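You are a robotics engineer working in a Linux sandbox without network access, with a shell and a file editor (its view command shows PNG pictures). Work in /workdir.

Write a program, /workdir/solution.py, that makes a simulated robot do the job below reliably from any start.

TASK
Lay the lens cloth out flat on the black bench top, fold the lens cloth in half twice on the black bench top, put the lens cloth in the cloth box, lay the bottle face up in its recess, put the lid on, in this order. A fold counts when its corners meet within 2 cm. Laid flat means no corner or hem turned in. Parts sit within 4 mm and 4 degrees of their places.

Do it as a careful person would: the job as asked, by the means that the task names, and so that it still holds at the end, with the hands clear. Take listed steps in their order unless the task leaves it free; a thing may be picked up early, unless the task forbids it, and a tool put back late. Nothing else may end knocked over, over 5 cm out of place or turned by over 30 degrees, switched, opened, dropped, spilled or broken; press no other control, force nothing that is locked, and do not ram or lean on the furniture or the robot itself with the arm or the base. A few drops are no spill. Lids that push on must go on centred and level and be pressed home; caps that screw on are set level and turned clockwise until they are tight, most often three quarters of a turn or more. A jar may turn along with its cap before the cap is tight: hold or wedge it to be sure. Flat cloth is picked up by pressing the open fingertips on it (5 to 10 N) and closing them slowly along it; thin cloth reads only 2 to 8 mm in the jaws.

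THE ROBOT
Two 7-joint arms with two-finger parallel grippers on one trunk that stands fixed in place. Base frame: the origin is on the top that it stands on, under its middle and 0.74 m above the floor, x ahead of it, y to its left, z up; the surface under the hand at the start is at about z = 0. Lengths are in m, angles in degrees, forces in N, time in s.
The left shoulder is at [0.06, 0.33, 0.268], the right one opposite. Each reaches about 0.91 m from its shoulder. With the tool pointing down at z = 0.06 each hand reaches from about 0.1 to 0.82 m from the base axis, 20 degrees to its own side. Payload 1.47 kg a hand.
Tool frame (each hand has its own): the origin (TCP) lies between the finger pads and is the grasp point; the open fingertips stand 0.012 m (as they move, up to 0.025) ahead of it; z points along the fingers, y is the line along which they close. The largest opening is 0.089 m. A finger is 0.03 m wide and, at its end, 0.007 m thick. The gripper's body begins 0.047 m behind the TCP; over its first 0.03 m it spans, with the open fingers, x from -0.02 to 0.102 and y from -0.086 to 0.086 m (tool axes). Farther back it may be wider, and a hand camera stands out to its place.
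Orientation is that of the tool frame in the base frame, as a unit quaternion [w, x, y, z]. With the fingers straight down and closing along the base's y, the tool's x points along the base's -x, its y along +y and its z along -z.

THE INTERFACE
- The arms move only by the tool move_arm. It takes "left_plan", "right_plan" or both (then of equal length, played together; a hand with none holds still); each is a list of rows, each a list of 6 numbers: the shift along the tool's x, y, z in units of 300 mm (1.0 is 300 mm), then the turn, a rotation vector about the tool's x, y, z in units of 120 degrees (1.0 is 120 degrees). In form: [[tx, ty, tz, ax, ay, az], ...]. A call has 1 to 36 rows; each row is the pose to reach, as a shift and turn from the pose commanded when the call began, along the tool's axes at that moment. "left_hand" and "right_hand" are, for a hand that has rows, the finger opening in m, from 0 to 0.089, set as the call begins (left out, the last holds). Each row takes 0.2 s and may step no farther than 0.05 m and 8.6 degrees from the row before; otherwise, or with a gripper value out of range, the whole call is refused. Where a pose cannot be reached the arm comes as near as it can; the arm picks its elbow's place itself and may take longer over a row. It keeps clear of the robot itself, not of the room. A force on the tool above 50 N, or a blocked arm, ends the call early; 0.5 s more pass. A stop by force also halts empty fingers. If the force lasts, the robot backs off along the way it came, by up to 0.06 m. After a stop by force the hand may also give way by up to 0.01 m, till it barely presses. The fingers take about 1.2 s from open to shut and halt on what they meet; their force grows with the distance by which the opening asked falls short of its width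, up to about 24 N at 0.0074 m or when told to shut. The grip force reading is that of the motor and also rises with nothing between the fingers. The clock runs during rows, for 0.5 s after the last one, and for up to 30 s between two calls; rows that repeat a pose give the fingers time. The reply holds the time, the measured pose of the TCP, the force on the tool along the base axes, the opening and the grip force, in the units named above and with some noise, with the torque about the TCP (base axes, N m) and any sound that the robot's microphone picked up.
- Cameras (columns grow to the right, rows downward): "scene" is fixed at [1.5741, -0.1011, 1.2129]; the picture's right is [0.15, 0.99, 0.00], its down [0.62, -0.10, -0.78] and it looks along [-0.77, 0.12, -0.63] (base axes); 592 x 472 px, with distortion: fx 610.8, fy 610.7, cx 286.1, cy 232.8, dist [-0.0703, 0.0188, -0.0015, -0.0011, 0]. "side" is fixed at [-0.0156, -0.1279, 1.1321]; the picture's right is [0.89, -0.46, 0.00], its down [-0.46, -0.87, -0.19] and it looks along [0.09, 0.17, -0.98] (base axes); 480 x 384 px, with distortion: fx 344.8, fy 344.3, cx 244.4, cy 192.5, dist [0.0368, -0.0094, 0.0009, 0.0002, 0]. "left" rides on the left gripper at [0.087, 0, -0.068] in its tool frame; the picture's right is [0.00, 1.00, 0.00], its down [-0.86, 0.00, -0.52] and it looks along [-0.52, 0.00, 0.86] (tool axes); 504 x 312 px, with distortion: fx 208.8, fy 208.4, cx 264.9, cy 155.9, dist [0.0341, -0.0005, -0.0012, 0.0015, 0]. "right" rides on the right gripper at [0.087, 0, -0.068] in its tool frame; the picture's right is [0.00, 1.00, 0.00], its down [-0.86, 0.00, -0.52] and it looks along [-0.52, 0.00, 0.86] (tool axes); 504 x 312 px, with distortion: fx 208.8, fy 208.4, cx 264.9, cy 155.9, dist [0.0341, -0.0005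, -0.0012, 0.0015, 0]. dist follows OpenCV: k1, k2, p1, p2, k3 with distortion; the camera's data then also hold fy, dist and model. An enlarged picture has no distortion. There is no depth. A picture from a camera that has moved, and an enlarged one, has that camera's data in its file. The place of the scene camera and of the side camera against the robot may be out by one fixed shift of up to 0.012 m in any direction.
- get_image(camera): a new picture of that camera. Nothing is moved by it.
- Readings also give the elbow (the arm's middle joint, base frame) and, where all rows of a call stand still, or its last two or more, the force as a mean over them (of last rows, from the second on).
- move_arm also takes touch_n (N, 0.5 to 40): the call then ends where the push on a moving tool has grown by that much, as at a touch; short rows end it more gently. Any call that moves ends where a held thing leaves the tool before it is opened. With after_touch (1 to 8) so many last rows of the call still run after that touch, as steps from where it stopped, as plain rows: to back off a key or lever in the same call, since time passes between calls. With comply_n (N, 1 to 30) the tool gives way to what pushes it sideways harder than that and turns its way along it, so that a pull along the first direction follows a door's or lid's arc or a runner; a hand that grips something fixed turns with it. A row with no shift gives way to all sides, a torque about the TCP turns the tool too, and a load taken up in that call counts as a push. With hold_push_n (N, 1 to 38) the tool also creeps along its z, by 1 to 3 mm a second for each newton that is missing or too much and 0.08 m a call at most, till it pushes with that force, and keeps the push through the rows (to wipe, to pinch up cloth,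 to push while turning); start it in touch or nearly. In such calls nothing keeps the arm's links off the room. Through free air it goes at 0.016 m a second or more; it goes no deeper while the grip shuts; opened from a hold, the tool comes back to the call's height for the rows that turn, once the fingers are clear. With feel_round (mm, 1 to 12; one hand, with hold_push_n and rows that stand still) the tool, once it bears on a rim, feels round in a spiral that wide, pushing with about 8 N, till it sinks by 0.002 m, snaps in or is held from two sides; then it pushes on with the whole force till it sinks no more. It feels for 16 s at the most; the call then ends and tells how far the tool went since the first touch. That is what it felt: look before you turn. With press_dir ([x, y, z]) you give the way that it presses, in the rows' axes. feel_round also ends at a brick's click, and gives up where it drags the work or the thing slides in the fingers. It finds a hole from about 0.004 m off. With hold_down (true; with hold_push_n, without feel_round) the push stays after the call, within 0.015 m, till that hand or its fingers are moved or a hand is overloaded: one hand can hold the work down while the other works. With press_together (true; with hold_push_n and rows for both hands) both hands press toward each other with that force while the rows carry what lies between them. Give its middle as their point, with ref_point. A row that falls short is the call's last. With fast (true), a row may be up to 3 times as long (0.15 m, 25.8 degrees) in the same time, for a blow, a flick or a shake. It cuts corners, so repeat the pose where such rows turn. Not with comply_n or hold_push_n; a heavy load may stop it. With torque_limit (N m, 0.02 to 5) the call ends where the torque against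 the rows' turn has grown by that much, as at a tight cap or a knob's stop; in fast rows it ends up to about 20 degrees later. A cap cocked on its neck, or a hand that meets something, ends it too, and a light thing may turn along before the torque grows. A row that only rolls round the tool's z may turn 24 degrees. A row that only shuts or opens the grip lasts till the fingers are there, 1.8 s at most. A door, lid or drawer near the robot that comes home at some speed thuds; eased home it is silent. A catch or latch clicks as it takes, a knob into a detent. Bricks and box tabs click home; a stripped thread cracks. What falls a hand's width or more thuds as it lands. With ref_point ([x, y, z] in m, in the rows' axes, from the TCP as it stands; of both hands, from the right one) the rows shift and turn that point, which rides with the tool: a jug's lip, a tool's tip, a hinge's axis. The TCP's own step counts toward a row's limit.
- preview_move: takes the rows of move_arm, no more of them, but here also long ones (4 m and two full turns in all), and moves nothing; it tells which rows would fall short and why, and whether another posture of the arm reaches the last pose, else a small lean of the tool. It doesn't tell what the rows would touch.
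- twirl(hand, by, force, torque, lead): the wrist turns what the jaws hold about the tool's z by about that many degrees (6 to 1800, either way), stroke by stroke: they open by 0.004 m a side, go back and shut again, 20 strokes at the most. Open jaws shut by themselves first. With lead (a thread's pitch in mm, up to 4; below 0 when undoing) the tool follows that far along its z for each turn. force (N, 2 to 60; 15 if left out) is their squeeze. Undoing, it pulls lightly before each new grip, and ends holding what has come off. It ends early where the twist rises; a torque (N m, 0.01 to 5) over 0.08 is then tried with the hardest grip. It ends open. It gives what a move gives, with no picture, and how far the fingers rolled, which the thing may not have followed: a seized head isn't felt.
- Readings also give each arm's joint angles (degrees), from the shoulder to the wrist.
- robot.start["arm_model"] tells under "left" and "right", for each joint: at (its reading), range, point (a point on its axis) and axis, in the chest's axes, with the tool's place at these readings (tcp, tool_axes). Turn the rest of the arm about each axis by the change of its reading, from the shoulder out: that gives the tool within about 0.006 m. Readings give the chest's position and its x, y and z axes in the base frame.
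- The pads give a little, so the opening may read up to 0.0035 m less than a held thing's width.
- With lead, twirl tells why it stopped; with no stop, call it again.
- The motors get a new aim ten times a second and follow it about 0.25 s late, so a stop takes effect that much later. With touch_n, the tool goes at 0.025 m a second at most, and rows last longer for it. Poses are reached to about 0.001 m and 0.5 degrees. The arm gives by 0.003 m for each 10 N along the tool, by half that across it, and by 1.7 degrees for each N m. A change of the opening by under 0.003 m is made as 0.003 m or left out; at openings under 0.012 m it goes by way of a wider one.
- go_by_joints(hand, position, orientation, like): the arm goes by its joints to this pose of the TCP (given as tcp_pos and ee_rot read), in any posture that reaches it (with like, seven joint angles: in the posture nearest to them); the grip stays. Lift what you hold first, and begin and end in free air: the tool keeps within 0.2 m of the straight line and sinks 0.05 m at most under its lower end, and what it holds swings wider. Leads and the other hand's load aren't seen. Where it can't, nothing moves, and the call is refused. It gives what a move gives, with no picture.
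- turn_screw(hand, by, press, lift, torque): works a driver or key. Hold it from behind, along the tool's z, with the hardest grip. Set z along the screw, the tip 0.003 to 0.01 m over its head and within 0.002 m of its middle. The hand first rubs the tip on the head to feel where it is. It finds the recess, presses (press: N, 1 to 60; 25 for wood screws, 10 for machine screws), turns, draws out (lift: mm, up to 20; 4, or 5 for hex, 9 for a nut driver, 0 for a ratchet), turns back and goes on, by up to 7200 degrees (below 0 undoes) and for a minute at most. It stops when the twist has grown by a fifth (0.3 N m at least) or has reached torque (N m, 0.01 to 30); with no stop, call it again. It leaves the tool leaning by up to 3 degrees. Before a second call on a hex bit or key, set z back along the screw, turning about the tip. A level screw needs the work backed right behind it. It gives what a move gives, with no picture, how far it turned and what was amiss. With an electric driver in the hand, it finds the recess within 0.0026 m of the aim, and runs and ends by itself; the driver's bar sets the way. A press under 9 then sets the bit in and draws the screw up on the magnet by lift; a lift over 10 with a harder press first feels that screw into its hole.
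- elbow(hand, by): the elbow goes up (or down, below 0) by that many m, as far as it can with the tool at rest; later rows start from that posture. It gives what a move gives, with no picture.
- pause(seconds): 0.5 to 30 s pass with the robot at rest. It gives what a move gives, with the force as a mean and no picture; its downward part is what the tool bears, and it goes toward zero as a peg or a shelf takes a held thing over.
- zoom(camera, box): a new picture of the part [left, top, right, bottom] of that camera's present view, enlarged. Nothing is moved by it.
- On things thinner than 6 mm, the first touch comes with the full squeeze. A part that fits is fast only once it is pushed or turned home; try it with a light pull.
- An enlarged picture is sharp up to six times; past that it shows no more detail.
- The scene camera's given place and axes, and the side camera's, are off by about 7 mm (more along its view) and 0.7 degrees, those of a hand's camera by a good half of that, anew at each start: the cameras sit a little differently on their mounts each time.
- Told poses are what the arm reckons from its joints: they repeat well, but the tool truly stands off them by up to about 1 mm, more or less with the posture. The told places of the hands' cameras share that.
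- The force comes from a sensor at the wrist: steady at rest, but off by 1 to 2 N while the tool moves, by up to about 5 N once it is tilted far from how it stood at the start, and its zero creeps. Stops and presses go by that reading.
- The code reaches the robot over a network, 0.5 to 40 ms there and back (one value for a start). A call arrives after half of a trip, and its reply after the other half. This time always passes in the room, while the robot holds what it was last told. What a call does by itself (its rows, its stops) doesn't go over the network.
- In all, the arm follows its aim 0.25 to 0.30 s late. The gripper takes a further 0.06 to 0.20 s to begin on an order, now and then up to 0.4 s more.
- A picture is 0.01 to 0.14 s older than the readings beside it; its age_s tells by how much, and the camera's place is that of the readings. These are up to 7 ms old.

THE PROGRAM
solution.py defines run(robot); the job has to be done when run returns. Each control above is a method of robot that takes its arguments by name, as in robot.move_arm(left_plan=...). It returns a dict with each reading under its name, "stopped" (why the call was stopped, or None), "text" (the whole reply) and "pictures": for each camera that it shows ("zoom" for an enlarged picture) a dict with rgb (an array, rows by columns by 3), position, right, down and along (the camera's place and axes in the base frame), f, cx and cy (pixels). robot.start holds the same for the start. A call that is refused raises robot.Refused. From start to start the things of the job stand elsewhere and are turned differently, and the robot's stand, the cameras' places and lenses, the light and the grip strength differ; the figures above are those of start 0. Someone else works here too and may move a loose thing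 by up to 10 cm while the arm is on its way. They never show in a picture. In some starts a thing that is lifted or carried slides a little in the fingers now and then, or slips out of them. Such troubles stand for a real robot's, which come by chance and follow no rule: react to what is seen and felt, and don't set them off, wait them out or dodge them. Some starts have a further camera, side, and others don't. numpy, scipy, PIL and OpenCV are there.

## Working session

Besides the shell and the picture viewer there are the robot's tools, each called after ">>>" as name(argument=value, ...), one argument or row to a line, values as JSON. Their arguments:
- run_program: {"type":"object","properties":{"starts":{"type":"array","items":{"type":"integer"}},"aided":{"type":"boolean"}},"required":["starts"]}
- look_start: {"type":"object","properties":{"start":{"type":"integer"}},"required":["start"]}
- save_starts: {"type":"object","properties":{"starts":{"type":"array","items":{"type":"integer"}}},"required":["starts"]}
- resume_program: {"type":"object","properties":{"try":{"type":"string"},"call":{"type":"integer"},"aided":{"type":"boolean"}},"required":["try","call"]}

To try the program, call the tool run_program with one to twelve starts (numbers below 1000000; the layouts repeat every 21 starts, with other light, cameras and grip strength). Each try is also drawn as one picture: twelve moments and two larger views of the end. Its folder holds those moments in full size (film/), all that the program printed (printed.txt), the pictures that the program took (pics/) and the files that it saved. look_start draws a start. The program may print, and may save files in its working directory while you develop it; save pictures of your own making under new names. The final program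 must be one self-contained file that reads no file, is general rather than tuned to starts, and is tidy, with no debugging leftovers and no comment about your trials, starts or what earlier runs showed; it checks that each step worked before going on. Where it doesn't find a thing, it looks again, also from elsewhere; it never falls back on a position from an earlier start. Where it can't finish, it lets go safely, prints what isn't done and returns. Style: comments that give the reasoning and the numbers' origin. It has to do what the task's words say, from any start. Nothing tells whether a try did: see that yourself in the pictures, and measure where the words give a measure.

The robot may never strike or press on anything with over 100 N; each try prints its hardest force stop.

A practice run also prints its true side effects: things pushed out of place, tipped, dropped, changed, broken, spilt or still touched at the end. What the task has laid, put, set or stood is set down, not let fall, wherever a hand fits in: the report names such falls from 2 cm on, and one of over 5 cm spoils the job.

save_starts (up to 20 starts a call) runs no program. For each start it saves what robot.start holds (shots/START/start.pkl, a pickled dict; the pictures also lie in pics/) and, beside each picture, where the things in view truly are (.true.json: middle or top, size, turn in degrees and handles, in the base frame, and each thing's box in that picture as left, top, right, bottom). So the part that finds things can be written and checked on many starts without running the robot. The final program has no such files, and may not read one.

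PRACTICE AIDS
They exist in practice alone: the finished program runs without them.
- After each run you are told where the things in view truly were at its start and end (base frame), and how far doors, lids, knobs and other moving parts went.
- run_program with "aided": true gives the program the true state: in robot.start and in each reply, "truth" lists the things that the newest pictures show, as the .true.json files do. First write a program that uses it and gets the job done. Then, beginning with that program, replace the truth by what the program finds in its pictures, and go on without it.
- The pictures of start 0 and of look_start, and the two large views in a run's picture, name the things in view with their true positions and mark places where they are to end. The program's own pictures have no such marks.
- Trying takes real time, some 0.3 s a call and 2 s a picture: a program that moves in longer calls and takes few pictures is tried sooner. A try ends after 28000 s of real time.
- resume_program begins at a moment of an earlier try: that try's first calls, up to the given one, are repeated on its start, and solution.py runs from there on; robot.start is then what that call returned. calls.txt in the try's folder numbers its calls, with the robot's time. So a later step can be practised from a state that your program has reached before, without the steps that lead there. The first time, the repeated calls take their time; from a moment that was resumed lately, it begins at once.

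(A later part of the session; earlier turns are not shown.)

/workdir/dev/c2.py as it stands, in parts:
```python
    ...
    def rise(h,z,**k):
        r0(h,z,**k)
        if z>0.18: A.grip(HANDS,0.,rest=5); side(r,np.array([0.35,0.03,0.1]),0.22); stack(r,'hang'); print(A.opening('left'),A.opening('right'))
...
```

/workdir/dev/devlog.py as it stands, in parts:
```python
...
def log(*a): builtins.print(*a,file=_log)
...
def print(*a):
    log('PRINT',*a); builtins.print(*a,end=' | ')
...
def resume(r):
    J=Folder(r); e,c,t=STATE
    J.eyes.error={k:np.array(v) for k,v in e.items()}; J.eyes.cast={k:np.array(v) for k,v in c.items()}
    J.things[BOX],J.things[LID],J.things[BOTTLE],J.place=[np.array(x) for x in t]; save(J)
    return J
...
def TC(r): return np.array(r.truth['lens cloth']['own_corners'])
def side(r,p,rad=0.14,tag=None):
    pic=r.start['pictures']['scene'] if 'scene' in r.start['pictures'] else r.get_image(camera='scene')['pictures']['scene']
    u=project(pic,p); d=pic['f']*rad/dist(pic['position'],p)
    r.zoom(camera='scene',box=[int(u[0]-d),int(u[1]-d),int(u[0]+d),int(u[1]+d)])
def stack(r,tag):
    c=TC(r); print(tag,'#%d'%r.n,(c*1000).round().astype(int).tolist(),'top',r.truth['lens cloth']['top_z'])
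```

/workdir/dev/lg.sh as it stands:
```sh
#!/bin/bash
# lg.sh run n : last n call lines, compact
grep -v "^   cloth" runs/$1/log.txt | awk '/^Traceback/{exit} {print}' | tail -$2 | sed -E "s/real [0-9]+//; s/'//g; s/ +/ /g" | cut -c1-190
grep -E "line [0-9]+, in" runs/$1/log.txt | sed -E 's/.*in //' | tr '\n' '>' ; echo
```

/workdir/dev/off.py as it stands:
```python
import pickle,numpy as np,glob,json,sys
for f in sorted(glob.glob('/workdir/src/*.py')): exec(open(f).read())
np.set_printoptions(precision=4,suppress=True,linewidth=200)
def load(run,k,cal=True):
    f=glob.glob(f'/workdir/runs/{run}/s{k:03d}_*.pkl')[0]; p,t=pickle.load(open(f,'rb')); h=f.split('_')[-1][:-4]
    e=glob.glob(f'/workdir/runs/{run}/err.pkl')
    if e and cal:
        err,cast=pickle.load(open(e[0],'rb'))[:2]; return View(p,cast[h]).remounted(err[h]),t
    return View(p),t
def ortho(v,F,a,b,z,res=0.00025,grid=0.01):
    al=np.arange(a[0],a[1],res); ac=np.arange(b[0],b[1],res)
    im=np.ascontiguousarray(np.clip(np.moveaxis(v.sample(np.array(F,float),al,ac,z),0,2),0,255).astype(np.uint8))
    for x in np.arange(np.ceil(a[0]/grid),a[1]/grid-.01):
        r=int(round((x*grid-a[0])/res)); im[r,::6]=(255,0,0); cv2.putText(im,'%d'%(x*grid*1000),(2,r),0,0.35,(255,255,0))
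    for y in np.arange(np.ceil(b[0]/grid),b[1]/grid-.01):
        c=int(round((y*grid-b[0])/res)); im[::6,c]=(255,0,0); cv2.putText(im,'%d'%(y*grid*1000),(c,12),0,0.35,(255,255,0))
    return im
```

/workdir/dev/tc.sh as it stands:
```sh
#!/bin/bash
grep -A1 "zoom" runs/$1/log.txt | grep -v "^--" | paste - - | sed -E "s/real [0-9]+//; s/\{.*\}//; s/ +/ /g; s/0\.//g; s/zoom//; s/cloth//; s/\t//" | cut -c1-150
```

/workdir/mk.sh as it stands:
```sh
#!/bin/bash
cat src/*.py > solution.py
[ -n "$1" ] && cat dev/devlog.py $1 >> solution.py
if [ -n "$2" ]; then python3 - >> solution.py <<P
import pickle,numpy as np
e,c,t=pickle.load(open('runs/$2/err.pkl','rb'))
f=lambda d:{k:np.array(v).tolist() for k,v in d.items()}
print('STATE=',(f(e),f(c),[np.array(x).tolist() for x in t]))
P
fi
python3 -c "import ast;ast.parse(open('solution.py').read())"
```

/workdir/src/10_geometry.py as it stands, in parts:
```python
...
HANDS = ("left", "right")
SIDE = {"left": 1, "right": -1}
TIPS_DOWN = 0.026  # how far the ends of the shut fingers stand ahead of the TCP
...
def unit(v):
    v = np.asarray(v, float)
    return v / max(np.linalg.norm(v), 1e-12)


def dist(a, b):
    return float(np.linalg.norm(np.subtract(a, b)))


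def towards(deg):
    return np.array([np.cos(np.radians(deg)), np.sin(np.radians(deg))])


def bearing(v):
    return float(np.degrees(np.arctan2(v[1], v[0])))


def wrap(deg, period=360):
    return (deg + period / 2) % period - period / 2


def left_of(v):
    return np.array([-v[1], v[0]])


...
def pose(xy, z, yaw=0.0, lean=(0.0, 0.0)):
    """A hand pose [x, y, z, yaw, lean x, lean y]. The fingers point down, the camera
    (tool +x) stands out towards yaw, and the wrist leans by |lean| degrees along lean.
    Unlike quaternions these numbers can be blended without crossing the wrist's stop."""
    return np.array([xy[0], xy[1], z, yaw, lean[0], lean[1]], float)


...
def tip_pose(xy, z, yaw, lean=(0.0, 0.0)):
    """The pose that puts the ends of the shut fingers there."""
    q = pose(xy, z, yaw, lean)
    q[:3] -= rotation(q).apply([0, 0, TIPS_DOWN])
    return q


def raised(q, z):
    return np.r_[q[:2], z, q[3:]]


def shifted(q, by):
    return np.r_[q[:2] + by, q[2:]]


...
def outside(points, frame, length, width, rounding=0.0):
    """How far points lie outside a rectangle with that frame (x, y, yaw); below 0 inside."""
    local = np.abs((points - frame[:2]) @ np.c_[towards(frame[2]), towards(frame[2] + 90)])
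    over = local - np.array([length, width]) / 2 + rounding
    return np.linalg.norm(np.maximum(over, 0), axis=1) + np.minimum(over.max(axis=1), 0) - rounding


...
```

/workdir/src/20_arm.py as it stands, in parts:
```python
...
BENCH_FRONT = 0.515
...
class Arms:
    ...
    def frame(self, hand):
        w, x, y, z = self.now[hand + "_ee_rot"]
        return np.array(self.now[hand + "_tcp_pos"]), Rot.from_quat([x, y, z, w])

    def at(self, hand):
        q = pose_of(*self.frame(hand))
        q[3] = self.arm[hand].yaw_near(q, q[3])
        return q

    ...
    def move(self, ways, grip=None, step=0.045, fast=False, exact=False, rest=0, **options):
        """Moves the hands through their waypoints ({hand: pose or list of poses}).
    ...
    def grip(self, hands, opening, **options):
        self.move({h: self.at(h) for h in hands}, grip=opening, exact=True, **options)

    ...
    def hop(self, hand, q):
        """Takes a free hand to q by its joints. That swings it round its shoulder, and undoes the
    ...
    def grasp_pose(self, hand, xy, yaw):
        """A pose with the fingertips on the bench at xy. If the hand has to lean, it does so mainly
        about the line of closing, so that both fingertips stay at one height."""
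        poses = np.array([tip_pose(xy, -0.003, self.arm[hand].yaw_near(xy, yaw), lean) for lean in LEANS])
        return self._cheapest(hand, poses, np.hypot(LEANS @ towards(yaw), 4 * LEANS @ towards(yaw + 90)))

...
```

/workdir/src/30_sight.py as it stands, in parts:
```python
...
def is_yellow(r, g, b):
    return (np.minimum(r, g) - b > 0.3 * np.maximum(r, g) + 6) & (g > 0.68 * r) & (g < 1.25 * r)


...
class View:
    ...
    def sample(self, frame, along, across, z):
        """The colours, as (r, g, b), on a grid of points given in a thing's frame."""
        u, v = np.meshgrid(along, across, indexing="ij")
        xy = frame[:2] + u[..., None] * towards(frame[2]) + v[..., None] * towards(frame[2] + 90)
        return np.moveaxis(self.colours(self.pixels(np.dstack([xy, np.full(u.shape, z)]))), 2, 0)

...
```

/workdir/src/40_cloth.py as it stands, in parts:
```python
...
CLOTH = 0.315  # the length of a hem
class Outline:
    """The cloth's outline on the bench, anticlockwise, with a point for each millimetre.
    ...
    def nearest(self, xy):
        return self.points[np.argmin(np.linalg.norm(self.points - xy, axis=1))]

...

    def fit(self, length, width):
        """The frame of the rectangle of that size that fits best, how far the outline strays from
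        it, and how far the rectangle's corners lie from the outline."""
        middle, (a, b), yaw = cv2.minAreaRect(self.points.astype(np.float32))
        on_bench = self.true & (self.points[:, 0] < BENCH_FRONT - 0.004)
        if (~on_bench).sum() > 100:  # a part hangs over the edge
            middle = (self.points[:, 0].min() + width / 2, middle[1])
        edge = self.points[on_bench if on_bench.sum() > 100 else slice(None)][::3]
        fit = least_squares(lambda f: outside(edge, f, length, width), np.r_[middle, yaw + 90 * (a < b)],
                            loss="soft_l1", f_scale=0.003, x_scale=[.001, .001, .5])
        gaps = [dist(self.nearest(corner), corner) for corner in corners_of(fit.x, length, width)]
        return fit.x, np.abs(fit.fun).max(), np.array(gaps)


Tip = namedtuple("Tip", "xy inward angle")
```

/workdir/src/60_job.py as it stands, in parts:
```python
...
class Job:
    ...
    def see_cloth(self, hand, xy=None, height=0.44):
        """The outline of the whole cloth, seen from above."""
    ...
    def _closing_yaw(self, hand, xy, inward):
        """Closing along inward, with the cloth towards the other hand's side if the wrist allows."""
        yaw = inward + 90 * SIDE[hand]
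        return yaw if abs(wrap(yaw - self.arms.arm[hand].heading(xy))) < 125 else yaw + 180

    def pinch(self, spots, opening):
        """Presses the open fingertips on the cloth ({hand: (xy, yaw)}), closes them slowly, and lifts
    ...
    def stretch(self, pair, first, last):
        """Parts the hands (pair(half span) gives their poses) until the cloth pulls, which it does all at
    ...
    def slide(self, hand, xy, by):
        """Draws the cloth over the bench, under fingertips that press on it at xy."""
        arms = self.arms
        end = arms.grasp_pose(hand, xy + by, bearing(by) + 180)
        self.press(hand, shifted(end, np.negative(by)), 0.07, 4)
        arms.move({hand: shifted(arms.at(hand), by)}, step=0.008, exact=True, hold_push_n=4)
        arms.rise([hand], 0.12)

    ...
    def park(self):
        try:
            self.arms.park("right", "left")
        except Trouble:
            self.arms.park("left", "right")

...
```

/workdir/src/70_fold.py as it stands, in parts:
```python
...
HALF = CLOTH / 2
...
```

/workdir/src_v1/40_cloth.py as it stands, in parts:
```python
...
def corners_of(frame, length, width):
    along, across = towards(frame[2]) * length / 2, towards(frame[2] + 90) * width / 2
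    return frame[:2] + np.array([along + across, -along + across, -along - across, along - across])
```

View /tmp/a.png

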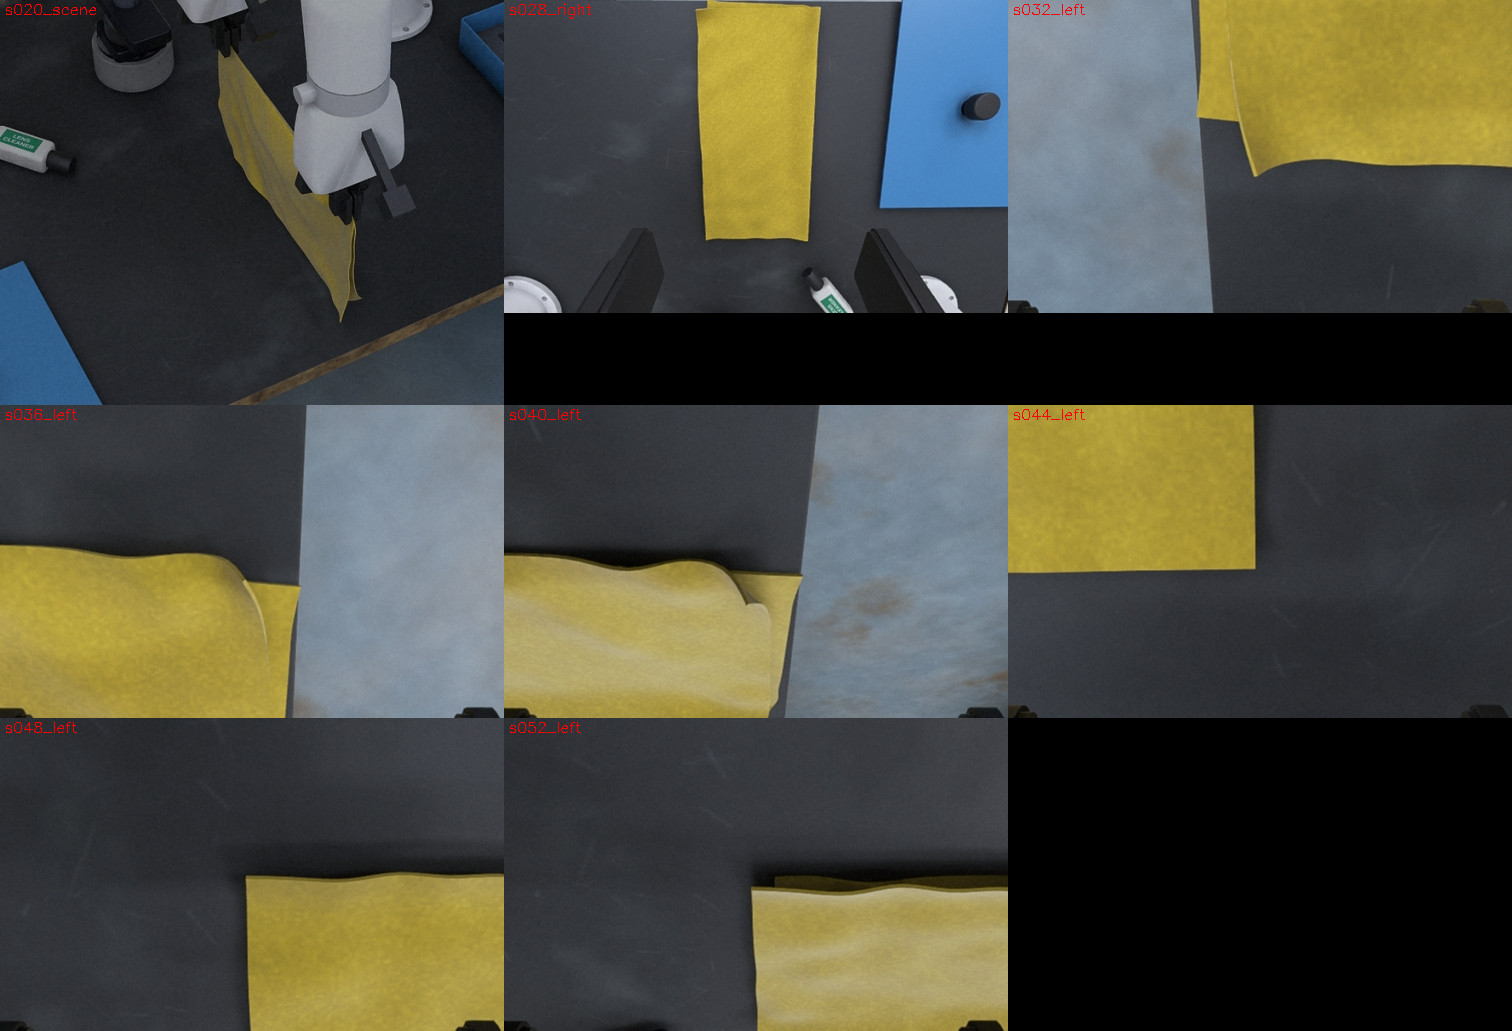

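```bash
cd /workdir; cat > dev/c3.py <<'E'
def T(r,tag,p=(0.35,0,0.03)): side(r,np.array(p),0.2); stack(r,tag)
def main(r):
    J=resume(r); A=J.arms; E=J.eyes
    A.park('right'); T(r,'start'); c=TC(r)[3]
    o=0.022; by=BENCH_FRONT+o-c[0]-0.006
    J.slide('left',np.array([0.42,0.033]),np.array([by,0])); T(r,'out'); c=TC(r)[3]
    q=pose((BENCH_FRONT+0.012,c[1]-0.008),0.07,90)
    A.move({'left':[raised(q,0.12),q]},grip=0.0,rest=4); A.move({'left':raised(q,0.005)},step=0.01); T(r,'down',(0.52,c[1],0))
    A.move({'left':[shifted(raised(q,0.005),[0.025,0]),shifted(raised(q,0.12),[0.025,0])]}); T(r,'up',(0.52,c[1],0))
    J.slide('left',np.array([0.28,0.033]),np.array([-by,0])); T(r,'back')
    A.park('left'); frame=J.see_cloth('right').fit(CLOTH,CLOTH)[0]
    arms=A; line = wrap(frame[2], 90)
    spots = {h: (frame[:2] + (HALF - 0.02) * SIDE[h] * towards(line), line) for h in HANDS}
    J.park()
    for h in ("right", "left"): arms.hop(h, raised(arms.grasp_pose(h, *spots[h]), 0.12))
    J.pinch(spots, 0.04)
    half = dist(arms.at("left")[:2], arms.at("right")[:2]) / 2
    def pair(along, z): return {h: pose((BENCH_FRONT - 0.012 - HALF + half * SIDE[h], J.lane - along), z) for h in HANDS}
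    def go(*course,**k): arms.move({h: [pair(along, z)[h] for along, z in course] for h in HANDS}, step=0.025,**k)
    H=HALF
    for name,start,course in (('std',-H/2-0.05,[(-H/2-0.015,H-0.01),(H/2-0.075,0.05),(H/2-0.015,0.034)]),
                        ('drag',-H/2-0.09,[(-H/2-0.055,H-0.01),(H/2-0.105,0.05),(H/2-0.015,0.034)]),
                        ('flat',-H/2-0.09,[(-H/2-0.05,H),(H/2-0.08,0.09),(H/2-0.015,0.034)])):
        arms.rise(HANDS, HALF + 0.04, step=0.02); go((start,H+0.03),rest=3); T(r,'hang')
        go(*course); T(r,name)
    arms.grip(HANDS, 0.014); T(r,'open')
    arms.move({h:[shifted(raised(arms.at(h),0.045),[0,-0.01]),shifted(raised(arms.at(h),0.12),[0,-0.01])] for h in HANDS}); T(r,'free')
E
./mk.sh dev/c3.py 052_start21
```

```text
(no output)
```

>>> resume_program(
  try="052_start21",
  call=215,
  aided=true,
)

```text
start 21: the program ran to its end; ended at 469 s after 71 calls; force stops 0; side effects: none; picture: runs/055_start21/film.png
truly, at the start (base frame, m): lens cloth middle [0.198, 0.12, 0.018], its own corners [[0.213, 0.042, 0.001], [0.172, 0.126, 0.001], [0.149, 0.259, 0.001], [0.158, 0.145, 0.028]], 19% lying open; black bench top top [0.165, 0.13, 0.0], turned 90.0 degrees; cloth box top [0.343, 0.48, 0.004], turned 90.0 degrees; cleaner bottle middle [0.095, -0.173, 0.014], turned 38.0 degrees; box lid middle [0.348, -0.169, 0.019], turned 165.0 degrees; cloth box middle [0.305, 0.48, 0.025], turned 90.0 degrees
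truly, at the end (base frame, m): lens cloth middle [0.348, -0.06, 0.003], its own corners [[0.187, 0.017, 0.009], [0.194, 0.013, 0.002], [0.511, 0.007, 0.001], [0.496, 0.014, 0.017]], 51% lying open; black bench top top [0.165, 0.13, 0.0], turned 90.0 degrees; cloth box top [0.343, 0.482, 0.004], turned 90.0 degrees; cleaner bottle middle [0.095, -0.173, 0.014], turned 38.0 degrees; box lid middle [0.385, -0.347, 0.019], turned 91.0 degrees
start #5 [[180, 192, 8], [185, -119, 1], [497, -122, 6], [484, 183, 16]] top 0.016 | out #13 [[225, 189, 8], [224, -120, 1], [538, -126, -7], [533, 181, 13]] top 0.013 | down #18 [[231, 195, 8], [225, -118, 1], [538, -126, -8], [529, 184, -23]] top 0.008 | up #21 [[231, 195, 8], [225, -118, 1], [538, -126, -8], [541, 180, -13]] top 0.008 | back #29 [[187, 195, 8], [185, -119, 1], [498, -123, 5], [495, 183, 16]] top 0.016 | hang #48 [[186, 88, 22], [196, 79, 21], [508, 65, 24], [493, 92, 26]] top 0.177 | std #51 [[186, 17, 9], [193, 14, 3], [510, 10, 1], [495, 15, 17]] top 0.025 | hang #55 [[187, 130, 21], [198, 125, 21], [510, 114, 25], [491, 139, 28]] top 0.178 | drag #58 [[186, 18, 9], [193, 14, 3], [510, 9, 1], [496, 14, 17]] top 0.024 | hang #62 [[187, 130, 22], [197, 124, 22], [510, 116, 24], [491, 140, 28]] top 0.178 | flat #65 [[187, 17, 9], [194, 13, 2], [511, 7, 1], [497, 14, 17]] top 0.026 | open #68 [[187, 17, 9], [194, 13, 2], [511, 7, 1], [496, 14, 17]] top 0.023 | free #71 [[187, 17, 9], [194, 13, 2], [511, 7, 1], [496, 14, 17]] top 0.017 |
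```

```bash
cd /workdir; python3 - <<'E'
p='src/40_cloth.py'; s=open(p).read()
i=s.index('    def fit(self')
s=s[:i]+'''    def fit(self, length, width):
        """How well the outline fits a piece of about that size. Old creases shorten the cloth and skew it
        a little, so each of the four sides is fitted by itself, starting from the best rectangle."""
        middle, (a, b), yaw = cv2.minAreaRect(self.points.astype(np.float32))
        on_bench = self.true & (self.points[:, 0] < BENCH_FRONT - 0.004)
        if (~on_bench).sum() > 100:  # a part hangs over the edge
            middle = (self.points[:, 0].min() + width / 2, middle[1])
        edge = self.points[on_bench if on_bench.sum() > 100 else slice(None)][::3]
        frame = least_squares(lambda f: outside(edge, f, length, width), np.r_[middle, yaw + 90 * (a < b)],
                              loss="soft_l1", f_scale=0.003, x_scale=[.001, .001, .5]).x
        rectangle = corners_of(frame, length, width)

        def misses(corners):
            return np.max([(a - edge) @ left_of(unit(b - a)) for a, b in zip(corners, np.roll(corners, -1, axis=0))], axis=0)

        corners = least_squares(lambda x: np.r_[misses(x.reshape(4, 2)), 0.3 * (x - rectangle.ravel())], rectangle.ravel(),
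                                loss="cauchy", f_scale=0.002, x_scale=0.001).x.reshape(4, 2)
        sides = np.linalg.norm(corners - np.roll(corners, -1, axis=0), axis=1)
        return Fit(frame, corners, np.abs(misses(corners)).max(), np.array([dist(self.nearest(c), c) for c in corners]),
                   sides - [length, width, length, width])


Tip = namedtuple("Tip", "xy inward angle")
# stray: how far the outline leaves the sides; gaps: how far it stays from each corner; excess: by how much each side is too long
Fit = namedtuple("Fit", "frame corners stray gaps excess")


'''
open(p,'w').write(s)
E
cat > dev/t25.py <<'E'
exec(open('/workdir/dev/off.py').read())
import re,os
for run in sys.argv[1:]:
  if not os.path.exists(f'runs/{run}/log.txt'): continue
  for l in open(f'runs/{run}/log.txt'):
    if l.startswith('STATE'):
        k,op=int(l.split()[1]),float(l.split()[2])
        try: v,t=load(run,k)
        except IndexError: continue
        c=np.array(t['lens cloth']['own_corners']); o=Outline(v); n=np.sort(np.linalg.norm(c[:,None]-c[None],axis=2),axis=1)
        if op>0.9: size=(CLOTH,CLOTH)
        elif n[:,1].max()<0.04 and n[:,3].min()>0.25: size=(CLOTH,HALF)
        elif n.max()<0.04: size=(HALF,HALF)
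        else: continue
        f=o.fit(*size); idx=[np.argmin(np.linalg.norm(c[:,:2]-x,axis=1)) for x in f.corners]
        print(run,k,op,'%.3f'%o.share,'stray %2.0f'%(f.stray*1e3),'gaps',(f.gaps*1e3).round().astype(int),'exc',(f.excess*1e3).round().astype(int),'| true',(np.linalg.norm(c[idx,:2]-f.corners,axis=1)*1e3).round().astype(int),'z',(c[idx,2]*1e3).round().astype(int))
E
python3 dev/t25.py 052_start{21,30,34,26,24} 029_start{0,13,16,18,3,6} | cut -c5-
```

```text
start21 186 0.98 0.995 stray  6 gaps [2 4 1 8] exc [ 0 -2 -2  1] | true [ 3  4  6 15] z [ 7  1  6 15]
start21 215 0.98 0.989 stray  3 gaps [3 2 3 2] exc [-1 -3 -2  0] | true [4 3 7 8] z [ 8  1  6 16]
start21 236 0.52 0.518 stray 11 gaps [0 8 9 3] exc [ 5 -1 10  5] | true [156 151   6   4] z [2 1 1 9]
start21 269 0.25 0.258 stray  2 gaps [1 3 1 4] exc [5 3 1 6] | true [143 213 154   3] z [20 20  2  1]
start21 292 0.25 0.222 stray  1 gaps [ 1  2 27 11] exc [ 2  2  1 -2] | true [140 215 156   3] z [19 19 -7 -7]
start21 302 0.26 0.254 stray  2 gaps [5 2 2 2] exc [5 3 2 2] | true [  3 143 214 157] z [ 2 20 20  2]
start30 185 0.95 0.969 stray 10 gaps [10 12 12  3] exc [ 14   0 -26   2] | true [12 13 45  8] z [ 1  5  2 14]
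start30 195 0.92 0.939 stray 10 gaps [11 13  4  4] exc [ 16  -7 -41   2] | true [12 14 35  9] z [ 1  4  2 14]
start30 258 1.0 1.010 stray  4 gaps [ 1  5  0 11] exc [ 3 -2  8  3] | true [ 6  4  4 10] z [12  1 12  1]
start30 268 1.0 1.018 stray  3 gaps [2 5 1 6] exc [3 2 6 1] | true [6 4 6 7] z [12  1 11  1]
start30 287 0.5 0.526 stray  4 gaps [0 0 1 6] exc [9 4 6 5] | true [154 156   6   5] z [ 1  2 13  3]
start30 320 0.26 0.267 stray  2 gaps [3 2 2 3] exc [8 4 4 4] | true [157 222 155   5] z [14 11 11 10]
start30 343 0.25 0.223 stray  1 gaps [ 3  2 30 11] exc [7 0 1 0] | true [147 217 154   8] z [-12 -12  -9  -9]
start30 353 0.26 0.261 stray  2 gaps [3 2 2 3] exc [6 3 3 3] | true [155 222 155   5] z [10 11 11 13]
start34 136 0.97 0.997 stray 14 gaps [ 3  3  4 20] exc [-3 -6  3  4] | true [ 6  2  3 40] z [5 1 7 1]
start34 165 0.98 0.985 stray  2 gaps [ 1  8 18  3] exc [-3  2  3  1] | true [ 4  2 22  6] z [  1  -5 -11   4]
start34 174 1.0 0.997 stray  5 gaps [5 6 2 3] exc [ 2 -1 -4 -4] | true [11  9  4  1] z [1 6 1 6]
start34 183 0.99 0.997 stray  6 gaps [7 6 2 4] exc [ 5 -1 -2 -4] | true [11  9  3  3] z [1 6 1 6]
start34 204 0.5 0.518 stray  7 gaps [ 9  0  0 10] exc [5 4 7 2] | true [ 13   4 155 146] z [1 8 4 1]
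start34 237 0.26 0.258 stray  2 gaps [2 3 2 1] exc [4 4 1 3] | true [152 211 146   4] z [11 11 13  1]
start34 260 0.24 0.209 stray  1 gaps [ 2  2 30 22] exc [2 0 3 0] | true [132 204 151  15] z [-30 -30 -22 -22]
start34 270 0.27 0.258 stray  3 gaps [2 2 4 2] exc [2 3 4 3] | true [151 212 152   4] z [ 8  8 11  1]
start26 267 1.0 1.020 stray  4 gaps [4 2 2 5] exc [0 1 1 2] | true [4 5 3 7] z [6 9 1 1]
start26 276 1.0 1.019 stray  3 gaps [4 3 4 5] exc [4 0 4 2] | true [3 5 4 7] z [6 9 1 1]
start26 297 0.51 0.522 stray  3 gaps [0 5 4 5] exc [10  2  3  3] | true [148 140   4   8] z [1 1 1 1]
start26 330 0.27 0.262 stray  3 gaps [3 2 1 6] exc [8 3 3 5] | true [155 218 141   7] z [6 5 5 5]
start26 353 0.25 0.221 stray  2 gaps [ 2  3 12 24] exc [8 0 5 0] | true [138 204 147  13] z [-29 -29 -29 -13]
start26 363 0.26 0.261 stray  3 gaps [2 2 4 5] exc [6 2 6 5] | true [153 220 147   5] z [7 5 5 5]
start24 173 0.91 0.885 stray 13 gaps [19  3 31 34] exc [-4 -4 -2  4] | true [19  4 17 30] z [  2   3 -25 -35]
start24 183 0.99 0.994 stray 15 gaps [ 1  3  7 22] exc [-2 -4 10 -3] | true [ 5  3  6 24] z [3 7 1 1]
start24 193 0.98 0.995 stray 15 gaps [ 1  5  3 22] exc [ 0 -4  6 -3] | true [ 5  5  3 24] z [3 7 1 1]
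start24 209 0.94 0.957 stray 14 gaps [ 1  7  6 20] exc [  3  -3  -6 -17] | true [ 4  7  4 24] z [6 7 1 1]
start24 618 0.93 0.927 stray  9 gaps [13  4 15 30] exc [ 1  0 -1  1] | true [17  3 13 22] z [  6   1  -9 -29]
start24 628 0.99 1.007 stray 12 gaps [ 4 17  4  6] exc [ 6  3 -4 -4] | true [ 4 19  4 10] z [ 1  5  1 15]
start24 638 0.99 1.008 stray 11 gaps [ 3 17  4  9] exc [ 6  3  1 -4] | true [ 4 19  4 12] z [ 1  5  1 15]
start24 654 0.99 1.004 stray 10 gaps [ 4 15  5  5] exc [ 5  4 -1 -5] | true [ 4 19  4  4] z [ 1  5  1 10]
start24 694 1.0 1.005 stray 11 gaps [ 5 10  5 16] exc [1 1 2 1] | true [ 5 16  6 14] z [ 1 10  1  5]
start24 723 1.0 0.998 stray 11 gaps [ 5 15  6  3] exc [-4 -2  5  4] | true [ 5 14  6  9] z [1 5 1 8]
start24 738 0.99 0.988 stray 10 gaps [ 6 13  6  3] exc [-7 -4  6  4] | true [ 5 12  6  8] z [1 9 1 8]
start24 803 0.99 1.007 stray 11 gaps [16  2  8  6] exc [ 3 -3  6  2] | true [15  2  7  8] z [5 1 8 1]
start24 813 0.99 1.005 stray 11 gaps [17  3  4  6] exc [ 3 -4  3  2] | true [16  1  5  8] z [4 1 8 1]
start24 828 0.99 1.000 stray  6 gaps [8 5 5 6] exc [ 0  2  1 -3] | true [13  1  6  7] z [11  1  8  1]
start24 906 1.0 1.013 stray  7 gaps [ 3  9 12  3] exc [ 2  2 11  0] | true [ 3 10 11  8] z [ 1 11  1  9]
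start24 916 1.0 1.016 stray  7 gaps [ 3 10  4  3] exc [4 2 4 0] | true [ 3 11  3  9] z [ 1 11  1  9]
start24 937 0.5 0.527 stray  3 gaps [1 2 1 0] exc [ 4  3 11  4] | true [  5   8 152 148] z [14  6  6  1]
start24 970 0.27 0.265 stray  4 gaps [5 2 3 2] exc [7 7 3 4] | true [  9 153 213 149] z [8 9 9 9]
start13 206 0.97 0.983 stray 26 gaps [38  5 27  4] exc [0 7 4 1] | true [70 11 42 11] z [ 3 15  1 11]
start18 311 0.98 1.000 stray  8 gaps [ 4  5 12  8] exc [ 3  0 -4  3] | true [20  6 12  6] z [20  1  9  1]
```

```bash
cd /workdir; cat > dev/crop.py <<'E'
exec(open('/workdir/dev/off.py').read())
ims=[]
for a in sys.argv[1:]:
    run,k=a.split(':'); v,t=load(run,int(k)); o=Outline(v); c=np.array(t['lens cloth']['own_corners'])
    al=np.arange(0.56,0.14,-0.001)+0; ac=np.arange(0.21,-0.21,-0.001)
    im=np.ascontiguousarray(np.clip(np.moveaxis(v.sample(np.array([0,o.middle[1],0.]),al,ac,0.002),0,2),0,255).astype(np.uint8))
    g=im.astype(float); m=np.median(g[is_yellow(*np.moveaxis(g,2,0))],axis=0); y=is_yellow(*np.moveaxis(g,2,0)); im[y]=np.clip(m+(g[y]-m)*3,0,255)
    for x in c: cv2.circle(im,(int((0.21-x[1]+o.middle[1])*1000),int((0.56-x[0])*1000)),2,(255,0,0),-1); cv2.putText(im,'%d'%(x[2]*1000),(int((0.21-x[1]+o.middle[1])*1000)+5,int((0.56-x[0])*1000)),0,0.4,(255,255,255))
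    cv2.putText(im,a[4:],(2,12),0,0.45,(255,0,0)); ims.append(cv2.resize(im,(380,380)))
while len(ims)%4: ims.append(ims[0]*0)
cv2.imwrite('/tmp/a.png',np.vstack([np.hstack(ims[i:i+4]) for i in range(0,len(ims),4)])[:,:,::-1])
E
python3 dev/crop.py 052_start24:{193,209,638,694,723,813,828,916}; grep -n "hold_push_n': 5" -A1 runs/052_start24/log.txt | grep -v "^--" | paste - - | sed -E "s/ +/ /g; s/real [0-9]+//" | awk -F'[][]' '{print $2,$4}' | awk 'NR%4==2' | cut -c1-80
```

```text
#163 282s   0.296 0.009 0.025 43.688 -0.149 0.064
#199 346s   0.214 0.026 0.027 44.185 -12.088 -14.597
#608 1094s   0.288 0.008 0.025 42.198 0.173 0.189
#644 1158s   0.476 -0.215 0.024 46.412 -0.316 -0.135
#700 1261s   0.215 -0.002 0.024 45.539 0.167 0.194
#713 1282s   0.474 -0.26 0.025 45.434 0.212 0.089
#728 1304s   0.462 -0.247 0.023 45.178 -0.168 -0.194
#783 1408s   0.288 -0.248 0.024 -45.539 -0.194 -0.167
#818 1463s   0.217 -0.283 0.029 -47.392 15.547 -14.751
#873 1567s   0.302 0.009 0.023 42.198 0.066 0.148
#886 1588s   0.288 -0.248 0.025 -48.053 -0.361 0.035
```

View /tmp/a.png

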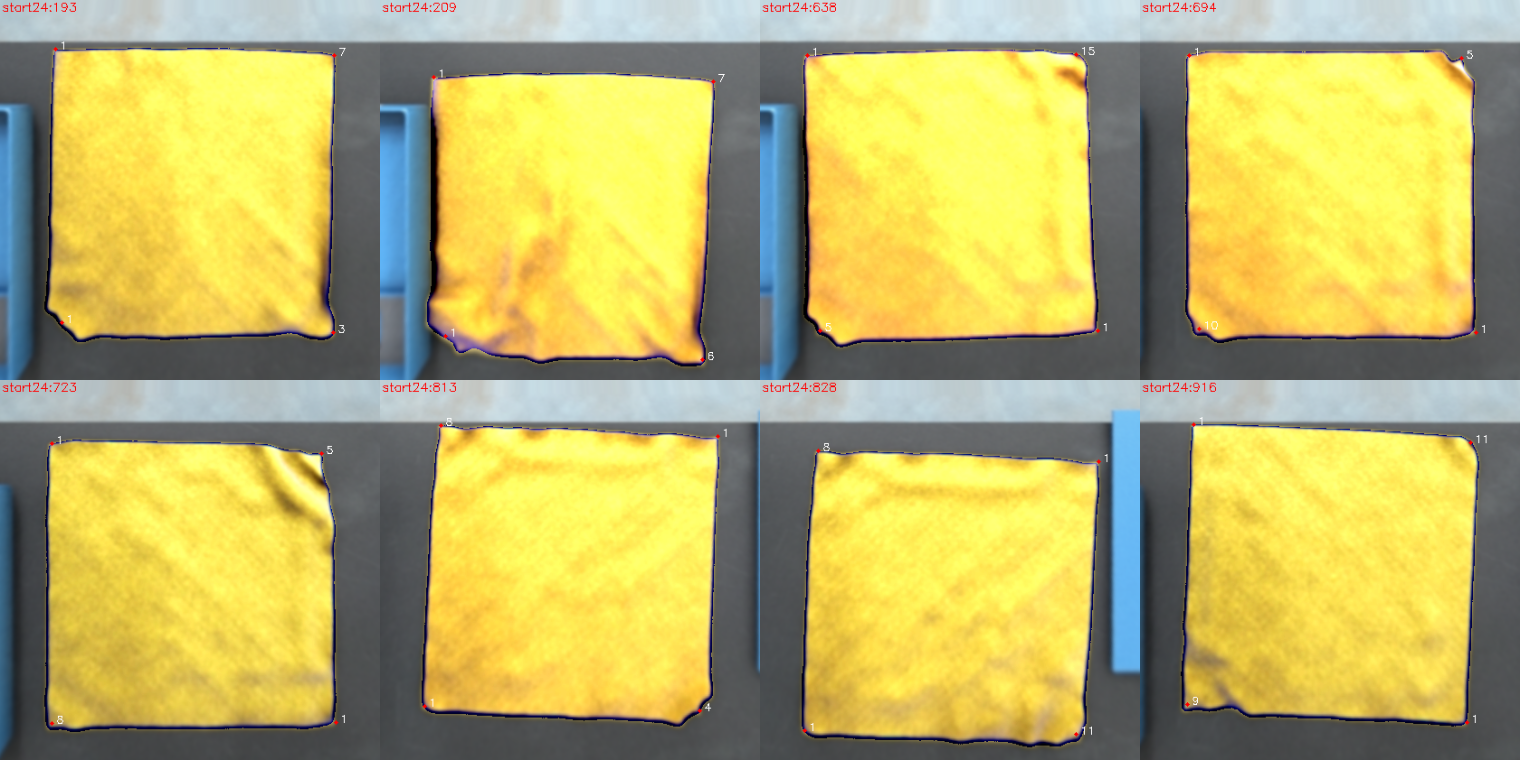

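```bash
cd /workdir; cat > dev/c4.py <<'E'
def T(r,tag,p=(0.35,0,0.03)): side(r,np.array(p),0.2); stack(r,tag)
def spread2(J,r,var):
    A=J.arms; A.park('left'); o=J.see_cloth('right'); F=o.fit(CLOTH,CLOTH); stack(r,'flat'); print((F.gaps*1e3).round())
    far=sorted(F.corners,key=lambda c:-c[0])[:2]; K=dict(zip(HANDS,sorted(far,key=lambda c:-c[1])))
    J.park(); yaws={}
    for h in HANDS:
        turn,bite,opening,lean=var[h]; inward=bearing(F.frame[:2]-K[h]); xy=K[h]+bite*towards(inward)
        yaw=inward+180 if turn==90 else J._closing_yaw(h,xy,inward)+turn*SIDE[h]
        A.hop(h,raised(A.grasp_pose(h,xy,yaw),0.12)); ok=J.pinch({h:(xy,yaw)},opening); print(h,ok,A.opening(h))
        yaws[h]=A.at(h)[3]+wrap(-SIDE[h]*135-inward)
    x,y=J.place
    def pair(half, ahead=0.05, z=0.345, out=0):
        lean = np.clip((0.06 - ahead) * 700 * z, 0, 42)
        if out: return {h: tip_pose((x + ahead, y + half * SIDE[h]), z-TIPS_DOWN+0.00015*var[h][3], yaws[h], var[h][3]*towards(30*SIDE[h]) if var[h][3] else (lean,0)) for h in HANDS}
        return {h: pose((x + ahead, y + half * SIDE[h]), z, yaws[h], (lean, 0)) for h in HANDS}
    A.move({h:[raised(A.at(h),0.09),pair(0.12,0.08,0.2)[h],pair(0.115)[h]] for h in HANDS})
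    half=J.stretch(pair,0.115,0.155); print('half',half)
    def go(*stops,**k): A.move({h:[pair(half,*s)[h] for s in stops] for h in HANDS},**k)
    go((-0.175, 0.335), step=0.025, rest=4)
    go((-0.15, 0.305), (-0.02,0.17,1),(0.10, 0.05,1), (0.13, 0.032,1), step=0.035)
    A.grip(HANDS,0.016)
    A.move({h:[shifted(raised(A.at(h),A.at(h)[2]+u),d*towards(45*SIDE[h])) for d,u in ((0.03,0.01),(0.03,0.09))] for h in HANDS})
def main(r):
    J=resume(r); A=J.arms
    for var in VARS: spread2(J,r,var)
    A.park('left'); o=J.see_cloth('right'); F=o.fit(CLOTH,CLOTH); stack(r,'flat'); print((F.gaps*1e3).round())
VARS=[dict(left=(90,0.022,0.05,0),right=(0,0.016,0.04,50))]*2
E
./mk.sh dev/c4.py 024_start2
```

```text
(no output)
```

>>> resume_program(
  try="037_start2",
  call=194,
  aided=true,
)

```text
start 2: the program ran to its end; ended at 356 s after 32 calls; force stops 0; side effects: lens cloth is still touched; picture: runs/056_start2/film.png
truly, at the start (base frame, m): lens cloth middle [0.244, 0.02, 0.02], its own corners [[0.269, -0.047, 0.001], [0.246, 0.034, 0.001], [0.214, 0.162, 0.001], [0.307, 0.046, 0.001]], 20% lying open; black bench top top [0.165, 0.03, 0.0], turned 90.0 degrees; cloth box top [0.343, 0.38, 0.004], turned 90.0 degrees; cleaner bottle middle [0.023, -0.206, 0.014], turned -93.0 degrees; box lid middle [0.331, -0.409, 0.019], turned 87.0 degrees; cloth box middle [0.305, 0.38, 0.025], turned 90.0 degrees
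truly, at the end (base frame, m): lens cloth middle [0.392, 0.045, 0.188], its own corners [[0.394, 0.204, 0.036], [0.395, -0.105, 0.034], [0.429, -0.102, 0.33], [0.405, 0.196, 0.332]], 10% lying open; black bench top top [0.165, 0.03, 0.0], turned 90.0 degrees; cloth box top [0.343, 0.38, 0.004], turned 90.0 degrees; cleaner bottle middle [0.023, -0.206, 0.014], turned -93.0 degrees; box lid middle [0.331, -0.409, 0.019], turned 87.0 degrees; cloth box middle [0.305, 0.38, 0.025], turned 90.0 degrees
flat #4 [[177, 193, 1], [184, -120, 8], [497, -118, 5], [493, 192, 1]] top 0.01 | [3. 2. 4. 2.] | left True 0.0025 | right False 0.0009 | EXC Slip('the cloth has slipped')
```

```bash
cd /workdir; cat runs/05[2-5]*/log.txt | grep -oE "w -?0\.00[0-9]+ (1[0-9]|2[0-9])" | awk '{print $2}' | sort -n | uniq -c | head -40 | tr '\n' ';'; sed -i 's/^VARS=.*/VARS=[dict(left=(90,0.022,0.05,0),right=(0,0.018,0.04,50))]*2; EMPTY=0.0005/' dev/c4.py; ./mk.sh dev/c4.py 024_start2
```

```text
      2 0.0015;      3 0.0016;     34 0.0019;    109 0.002;     19 0.0023;     89 0.0024;     39 0.0025;     62 0.0027;     37 0.0028;     41 0.0029;     12 0.0031;     24 0.0032;     36 0.0033;     19 0.0035;      7 0.0036;      3 0.0039;      2 0.004;      6 0.0041;      2 0.0043;      1 0.0044;      8 0.0045;      6 0.0047;      1 0.0048;      1 0.0055;      3 0.0064;      1 0.0065;      1 0.007;      1 0.0073;      6 0.0079;      1 0.0088;      1 0.0097;      1 0.0099;
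```

>>> resume_program(
  try="037_start2",
  call=194,
  aided=true,
)

```text
start 2: the program ran to its end; ended at 347 s after 30 calls; force stops 0; side effects: lens cloth is still touched; picture: runs/057_start2/film.png
truly, at the start (base frame, m): lens cloth middle [0.244, 0.02, 0.02], its own corners [[0.269, -0.047, 0.001], [0.246, 0.034, 0.001], [0.214, 0.162, 0.001], [0.307, 0.046, 0.001]], 20% lying open; black bench top top [0.165, 0.03, 0.0], turned 90.0 degrees; cloth box top [0.343, 0.38, 0.004], turned 90.0 degrees; cleaner bottle middle [0.023, -0.206, 0.014], turned -93.0 degrees; box lid middle [0.331, -0.409, 0.019], turned 87.0 degrees; cloth box middle [0.305, 0.38, 0.025], turned 90.0 degrees
truly, at the end (base frame, m): lens cloth middle [0.133, 0.195, 0.125], its own corners [[0.086, 0.233, 0.063], [0.183, 0.133, 0.006], [0.156, 0.264, 0.062], [0.168, 0.188, 0.319]], 15% lying open; black bench top top [0.165, 0.03, 0.0], turned 90.0 degrees; cloth box top [0.343, 0.38, 0.004], turned 90.0 degrees; cleaner bottle middle [0.023, -0.206, 0.014], turned -93.0 degrees; box lid middle [0.331, -0.409, 0.019], turned 87.0 degrees; cloth box middle [0.305, 0.38, 0.025], turned 90.0 degrees
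flat #4 [[177, 193, 1], [184, -120, 8], [497, -118, 5], [493, 192, 1]] top 0.01 | [3. 2. 4. 2.] | left True 0.0025 | right True 0.0012 | half 0.14 | EXC Slip('stopped in row 10 (right hand): the held thing left the tool; the commanded pose is now the me
```

```bash
cd /workdir; sed -i 's/^VARS=.*/VARS=[dict(left=(90,0.022,0.05,0),right=(0,0.022,0.045,50))]*2/' dev/c4.py; ./mk.sh dev/c4.py 024_start2
```

```text
(no output)
```

>>> resume_program(
  try="037_start2",
  call=194,
  aided=true,
)

```text
start 2: the program ran to its end; ended at 409 s after 65 calls; force stops 0; side effects: none; picture: runs/058_start2/film.png
truly, at the start (base frame, m): lens cloth middle [0.244, 0.02, 0.02], its own corners [[0.269, -0.047, 0.001], [0.246, 0.034, 0.001], [0.214, 0.162, 0.001], [0.307, 0.046, 0.001]], 20% lying open; black bench top top [0.165, 0.03, 0.0], turned 90.0 degrees; cloth box top [0.343, 0.38, 0.004], turned 90.0 degrees; cleaner bottle middle [0.023, -0.206, 0.014], turned -93.0 degrees; box lid middle [0.331, -0.409, 0.019], turned 87.0 degrees; cloth box middle [0.305, 0.38, 0.025], turned 90.0 degrees
truly, at the end (base frame, m): lens cloth middle [0.411, 0.058, -0.004], its own corners [[0.258, 0.216, 0.001], [0.261, -0.095, 0.009], [0.532, -0.093, -0.048], [0.521, 0.211, -0.051]], 85% lying open; black bench top top [0.165, 0.03, 0.0], turned 90.0 degrees; cloth box top [0.343, 0.38, 0.004], turned 90.0 degrees; cleaner bottle middle [0.023, -0.206, 0.014], turned -93.0 degrees; box lid middle [0.331, -0.409, 0.019], turned 87.0 degrees; cloth box middle [0.305, 0.38, 0.025], turned 90.0 degrees
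flat #4 [[177, 193, 1], [184, -120, 8], [497, -118, 5], [493, 192, 1]] top 0.01 | [3. 2. 4. 2.] | left True 0.0025 | right True 0.0019 | half 0.14 | flat #39 [[223, 224, 1], [238, -89, 9], [535, -68, -21], [527, 228, -13]] top 0.01 | [ 3.  4. 27. 12.] | left False 0.0 | right False 0.0 | EXC Slip('the cloth has slipped')
```

```bash
cd /workdir; python3 dev/crop.py 058_start2:{4,39}; dev/lg.sh 058_start2 200 | grep -A28 "#32 " | cut -c1-150
```

```text
[#32 358s ] move_arm {left_plan: 14, right_plan: 14}
 left [ 0.172 0.18 0.336 45.363 42.742 -0.956] F [-0.5, -1.0, -0.7] w 0.0025 9.2 j [14, -28, 9, 128, 20, 119, 70]
 right [ 0.173 -0.101 0.334 45.174 41.578 0.418] F [-0.2, 0.6, 1.8] w 0.0019 28.2 j [32, -20, 4, 123, 26, 110, -7]
[#33 362s ] move_arm {left_plan: 14, right_plan: 14}
 left [ 0.478 0.179 0.03 44.922 0.405 -0.08 ] F [-0.2, -1.1, -0.7] w 0.0025 8.9 j [7, 16, 12, 133, -6, 30, 69]
 right [ 0.495 -0.11 0.029 45.084 43.503 -25.138] F [-0.4, 0.6, 1.9] w 0.0019 27.7 j [17, 49, -7, 84, 35, 90, -49]
[#34 363s ] move_arm {left_plan: 1, right_plan: 1, left_hand: 0.016, right_hand: 0.016}
 left [ 0.477 0.18 0.031 44.922 0.405 -0.08 ] F [-0.4, -0.9, -0.5] w 0.0155 0.1 j [7, 16, 12, 134, -6, 30, 69]
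 right [ 0.495 -0.11 0.03 45.084 43.436 -25.291] F [-1.2, 1.4, 3.8] w 0.0155 0.0 j [17, 49, -7, 84, 35, 90, -49]
[#35 364s ] move_arm {left_plan: 3, right_plan: 3}
 left [ 0.498 0.2 0.122 44.773 0.106 0.044] F [-0.4, -0.7, -0.8] w 0.0155 0.0 j [4, 6, 12, 128, -1, 45, 62]
 right [ 0.515 -0.131 0.119 45.035 43.351 -25.183] F [-0.9, 0.9, 1.9] w 0.0161 0.0 j [15, 43, -9, 78, 34, 101, -45]
[#36 367s ] go_by_joints {}
 left [ 0.421 0.449 0.26 0.115 -0.115 -0. ] F [-0.5, -0.9, -0.8] w 0.0155 0.1 j [-15, -18, -2, 130, 0, 68, -17]
[#37 370s ] go_by_joints {}
 right [ 0.317 0.04 0.348 0. -18.058 0.23 ] F [0.4, 0.1, -0.2] w 0.0161 0.0 j [46, -13, 14, 114, -13, 70, 64]
[#38 372s ] move_arm {right_plan: 1, right_hand: 0.089}
 right [ 0.317 0.04 0.348 0. -18.058 0.23 ] F [0.6, -0.2, 0.1] w 0.0887 0.1 j [46, -13, 14, 114, -13, 70, 64]
[#39 372s ] zoom {camera: right, box: [144, 2, 384, 242]}
PRINT flat #39 [[223, 224, 1], [238, -89, 9], [535, -68, -21], [527, 228, -13]] top 0.01
PRINT [ 3. 4. 27. 12.]
[#40 375s ] go_by_joints {}
 right [ 0.419 -0.45 0.26 -0.229 -0. -0.115] F [0.0, 0.3, 0.0] w 0.0887 0.1 j [-15, -18, -2, 130, 0, 68, -17]
[#41 378s ] go_by_joints {}
 left [ 0.524 0.214 0.12 45.645 0.106 0.044] F [-0.5, -0.7, -0.7] w 0.0155 0.0 j [12, 9, 2, 123, 0, 46, 60]
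[#42 379s ] move_arm {left_plan: 3, left_hand: 0.05}
 left [ 0.524 0.214 0.041 46.051 -0. -0. ] F [-0.4, -0.8, -0.3] w 0.0496 0.0 j [12, 19, 1, 126, -1, 34, 60]
[#43 380s ] move_arm {left_plan: 1, touch_n: 4}
 left [ 0.524 0.214 0.025 46.051 -0. -0. ] F [-0.4, -0.6, 0.6] w 0.0496 0.7 j [12, 21, 1, 126, -1, 31, 61]
```

View /tmp/a.png

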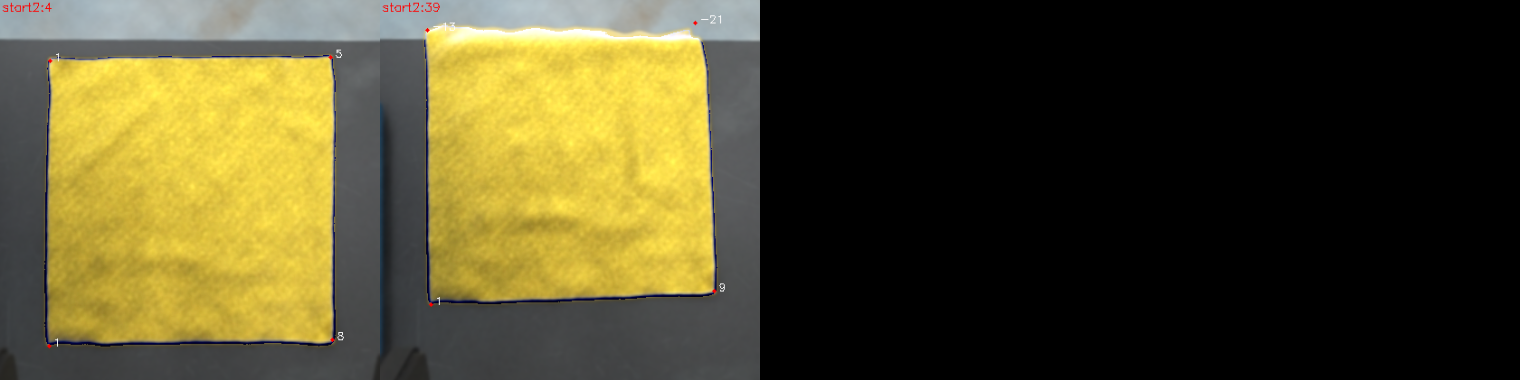

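```bash
cd /workdir; python3 - <<'E'
s=open('dev/c4.py').read()
s=s.replace('''    A.grip(HANDS,0.016)
    A.move({h:[shifted(raised(A.at(h),A.at(h)[2]+u),d*towards(45*SIDE[h])) for d,u in ((0.03,0.01),(0.03,0.09))] for h in HANDS})
''','''    A.grip(HANDS,0.06); A.rise(HANDS,0.12)
''').replace("(0.13, 0.032,1)","(0.125, 0.032,1)")
s=s[:s.index('VARS=[')]+"VARS=[dict(left=(90,0.022,0.05,0),right=(90,0.022,0.05,0)),dict(left=(90,0.018,0.05,0),right=(90,0.03,0.05,0)),dict(left=(90,0.022,0.05,40),right=(90,0.022,0.05,40))]\n"
open('dev/c4.py','w').write(s)
E
./mk.sh dev/c4.py 024_start2
```

```text
(no output)
```

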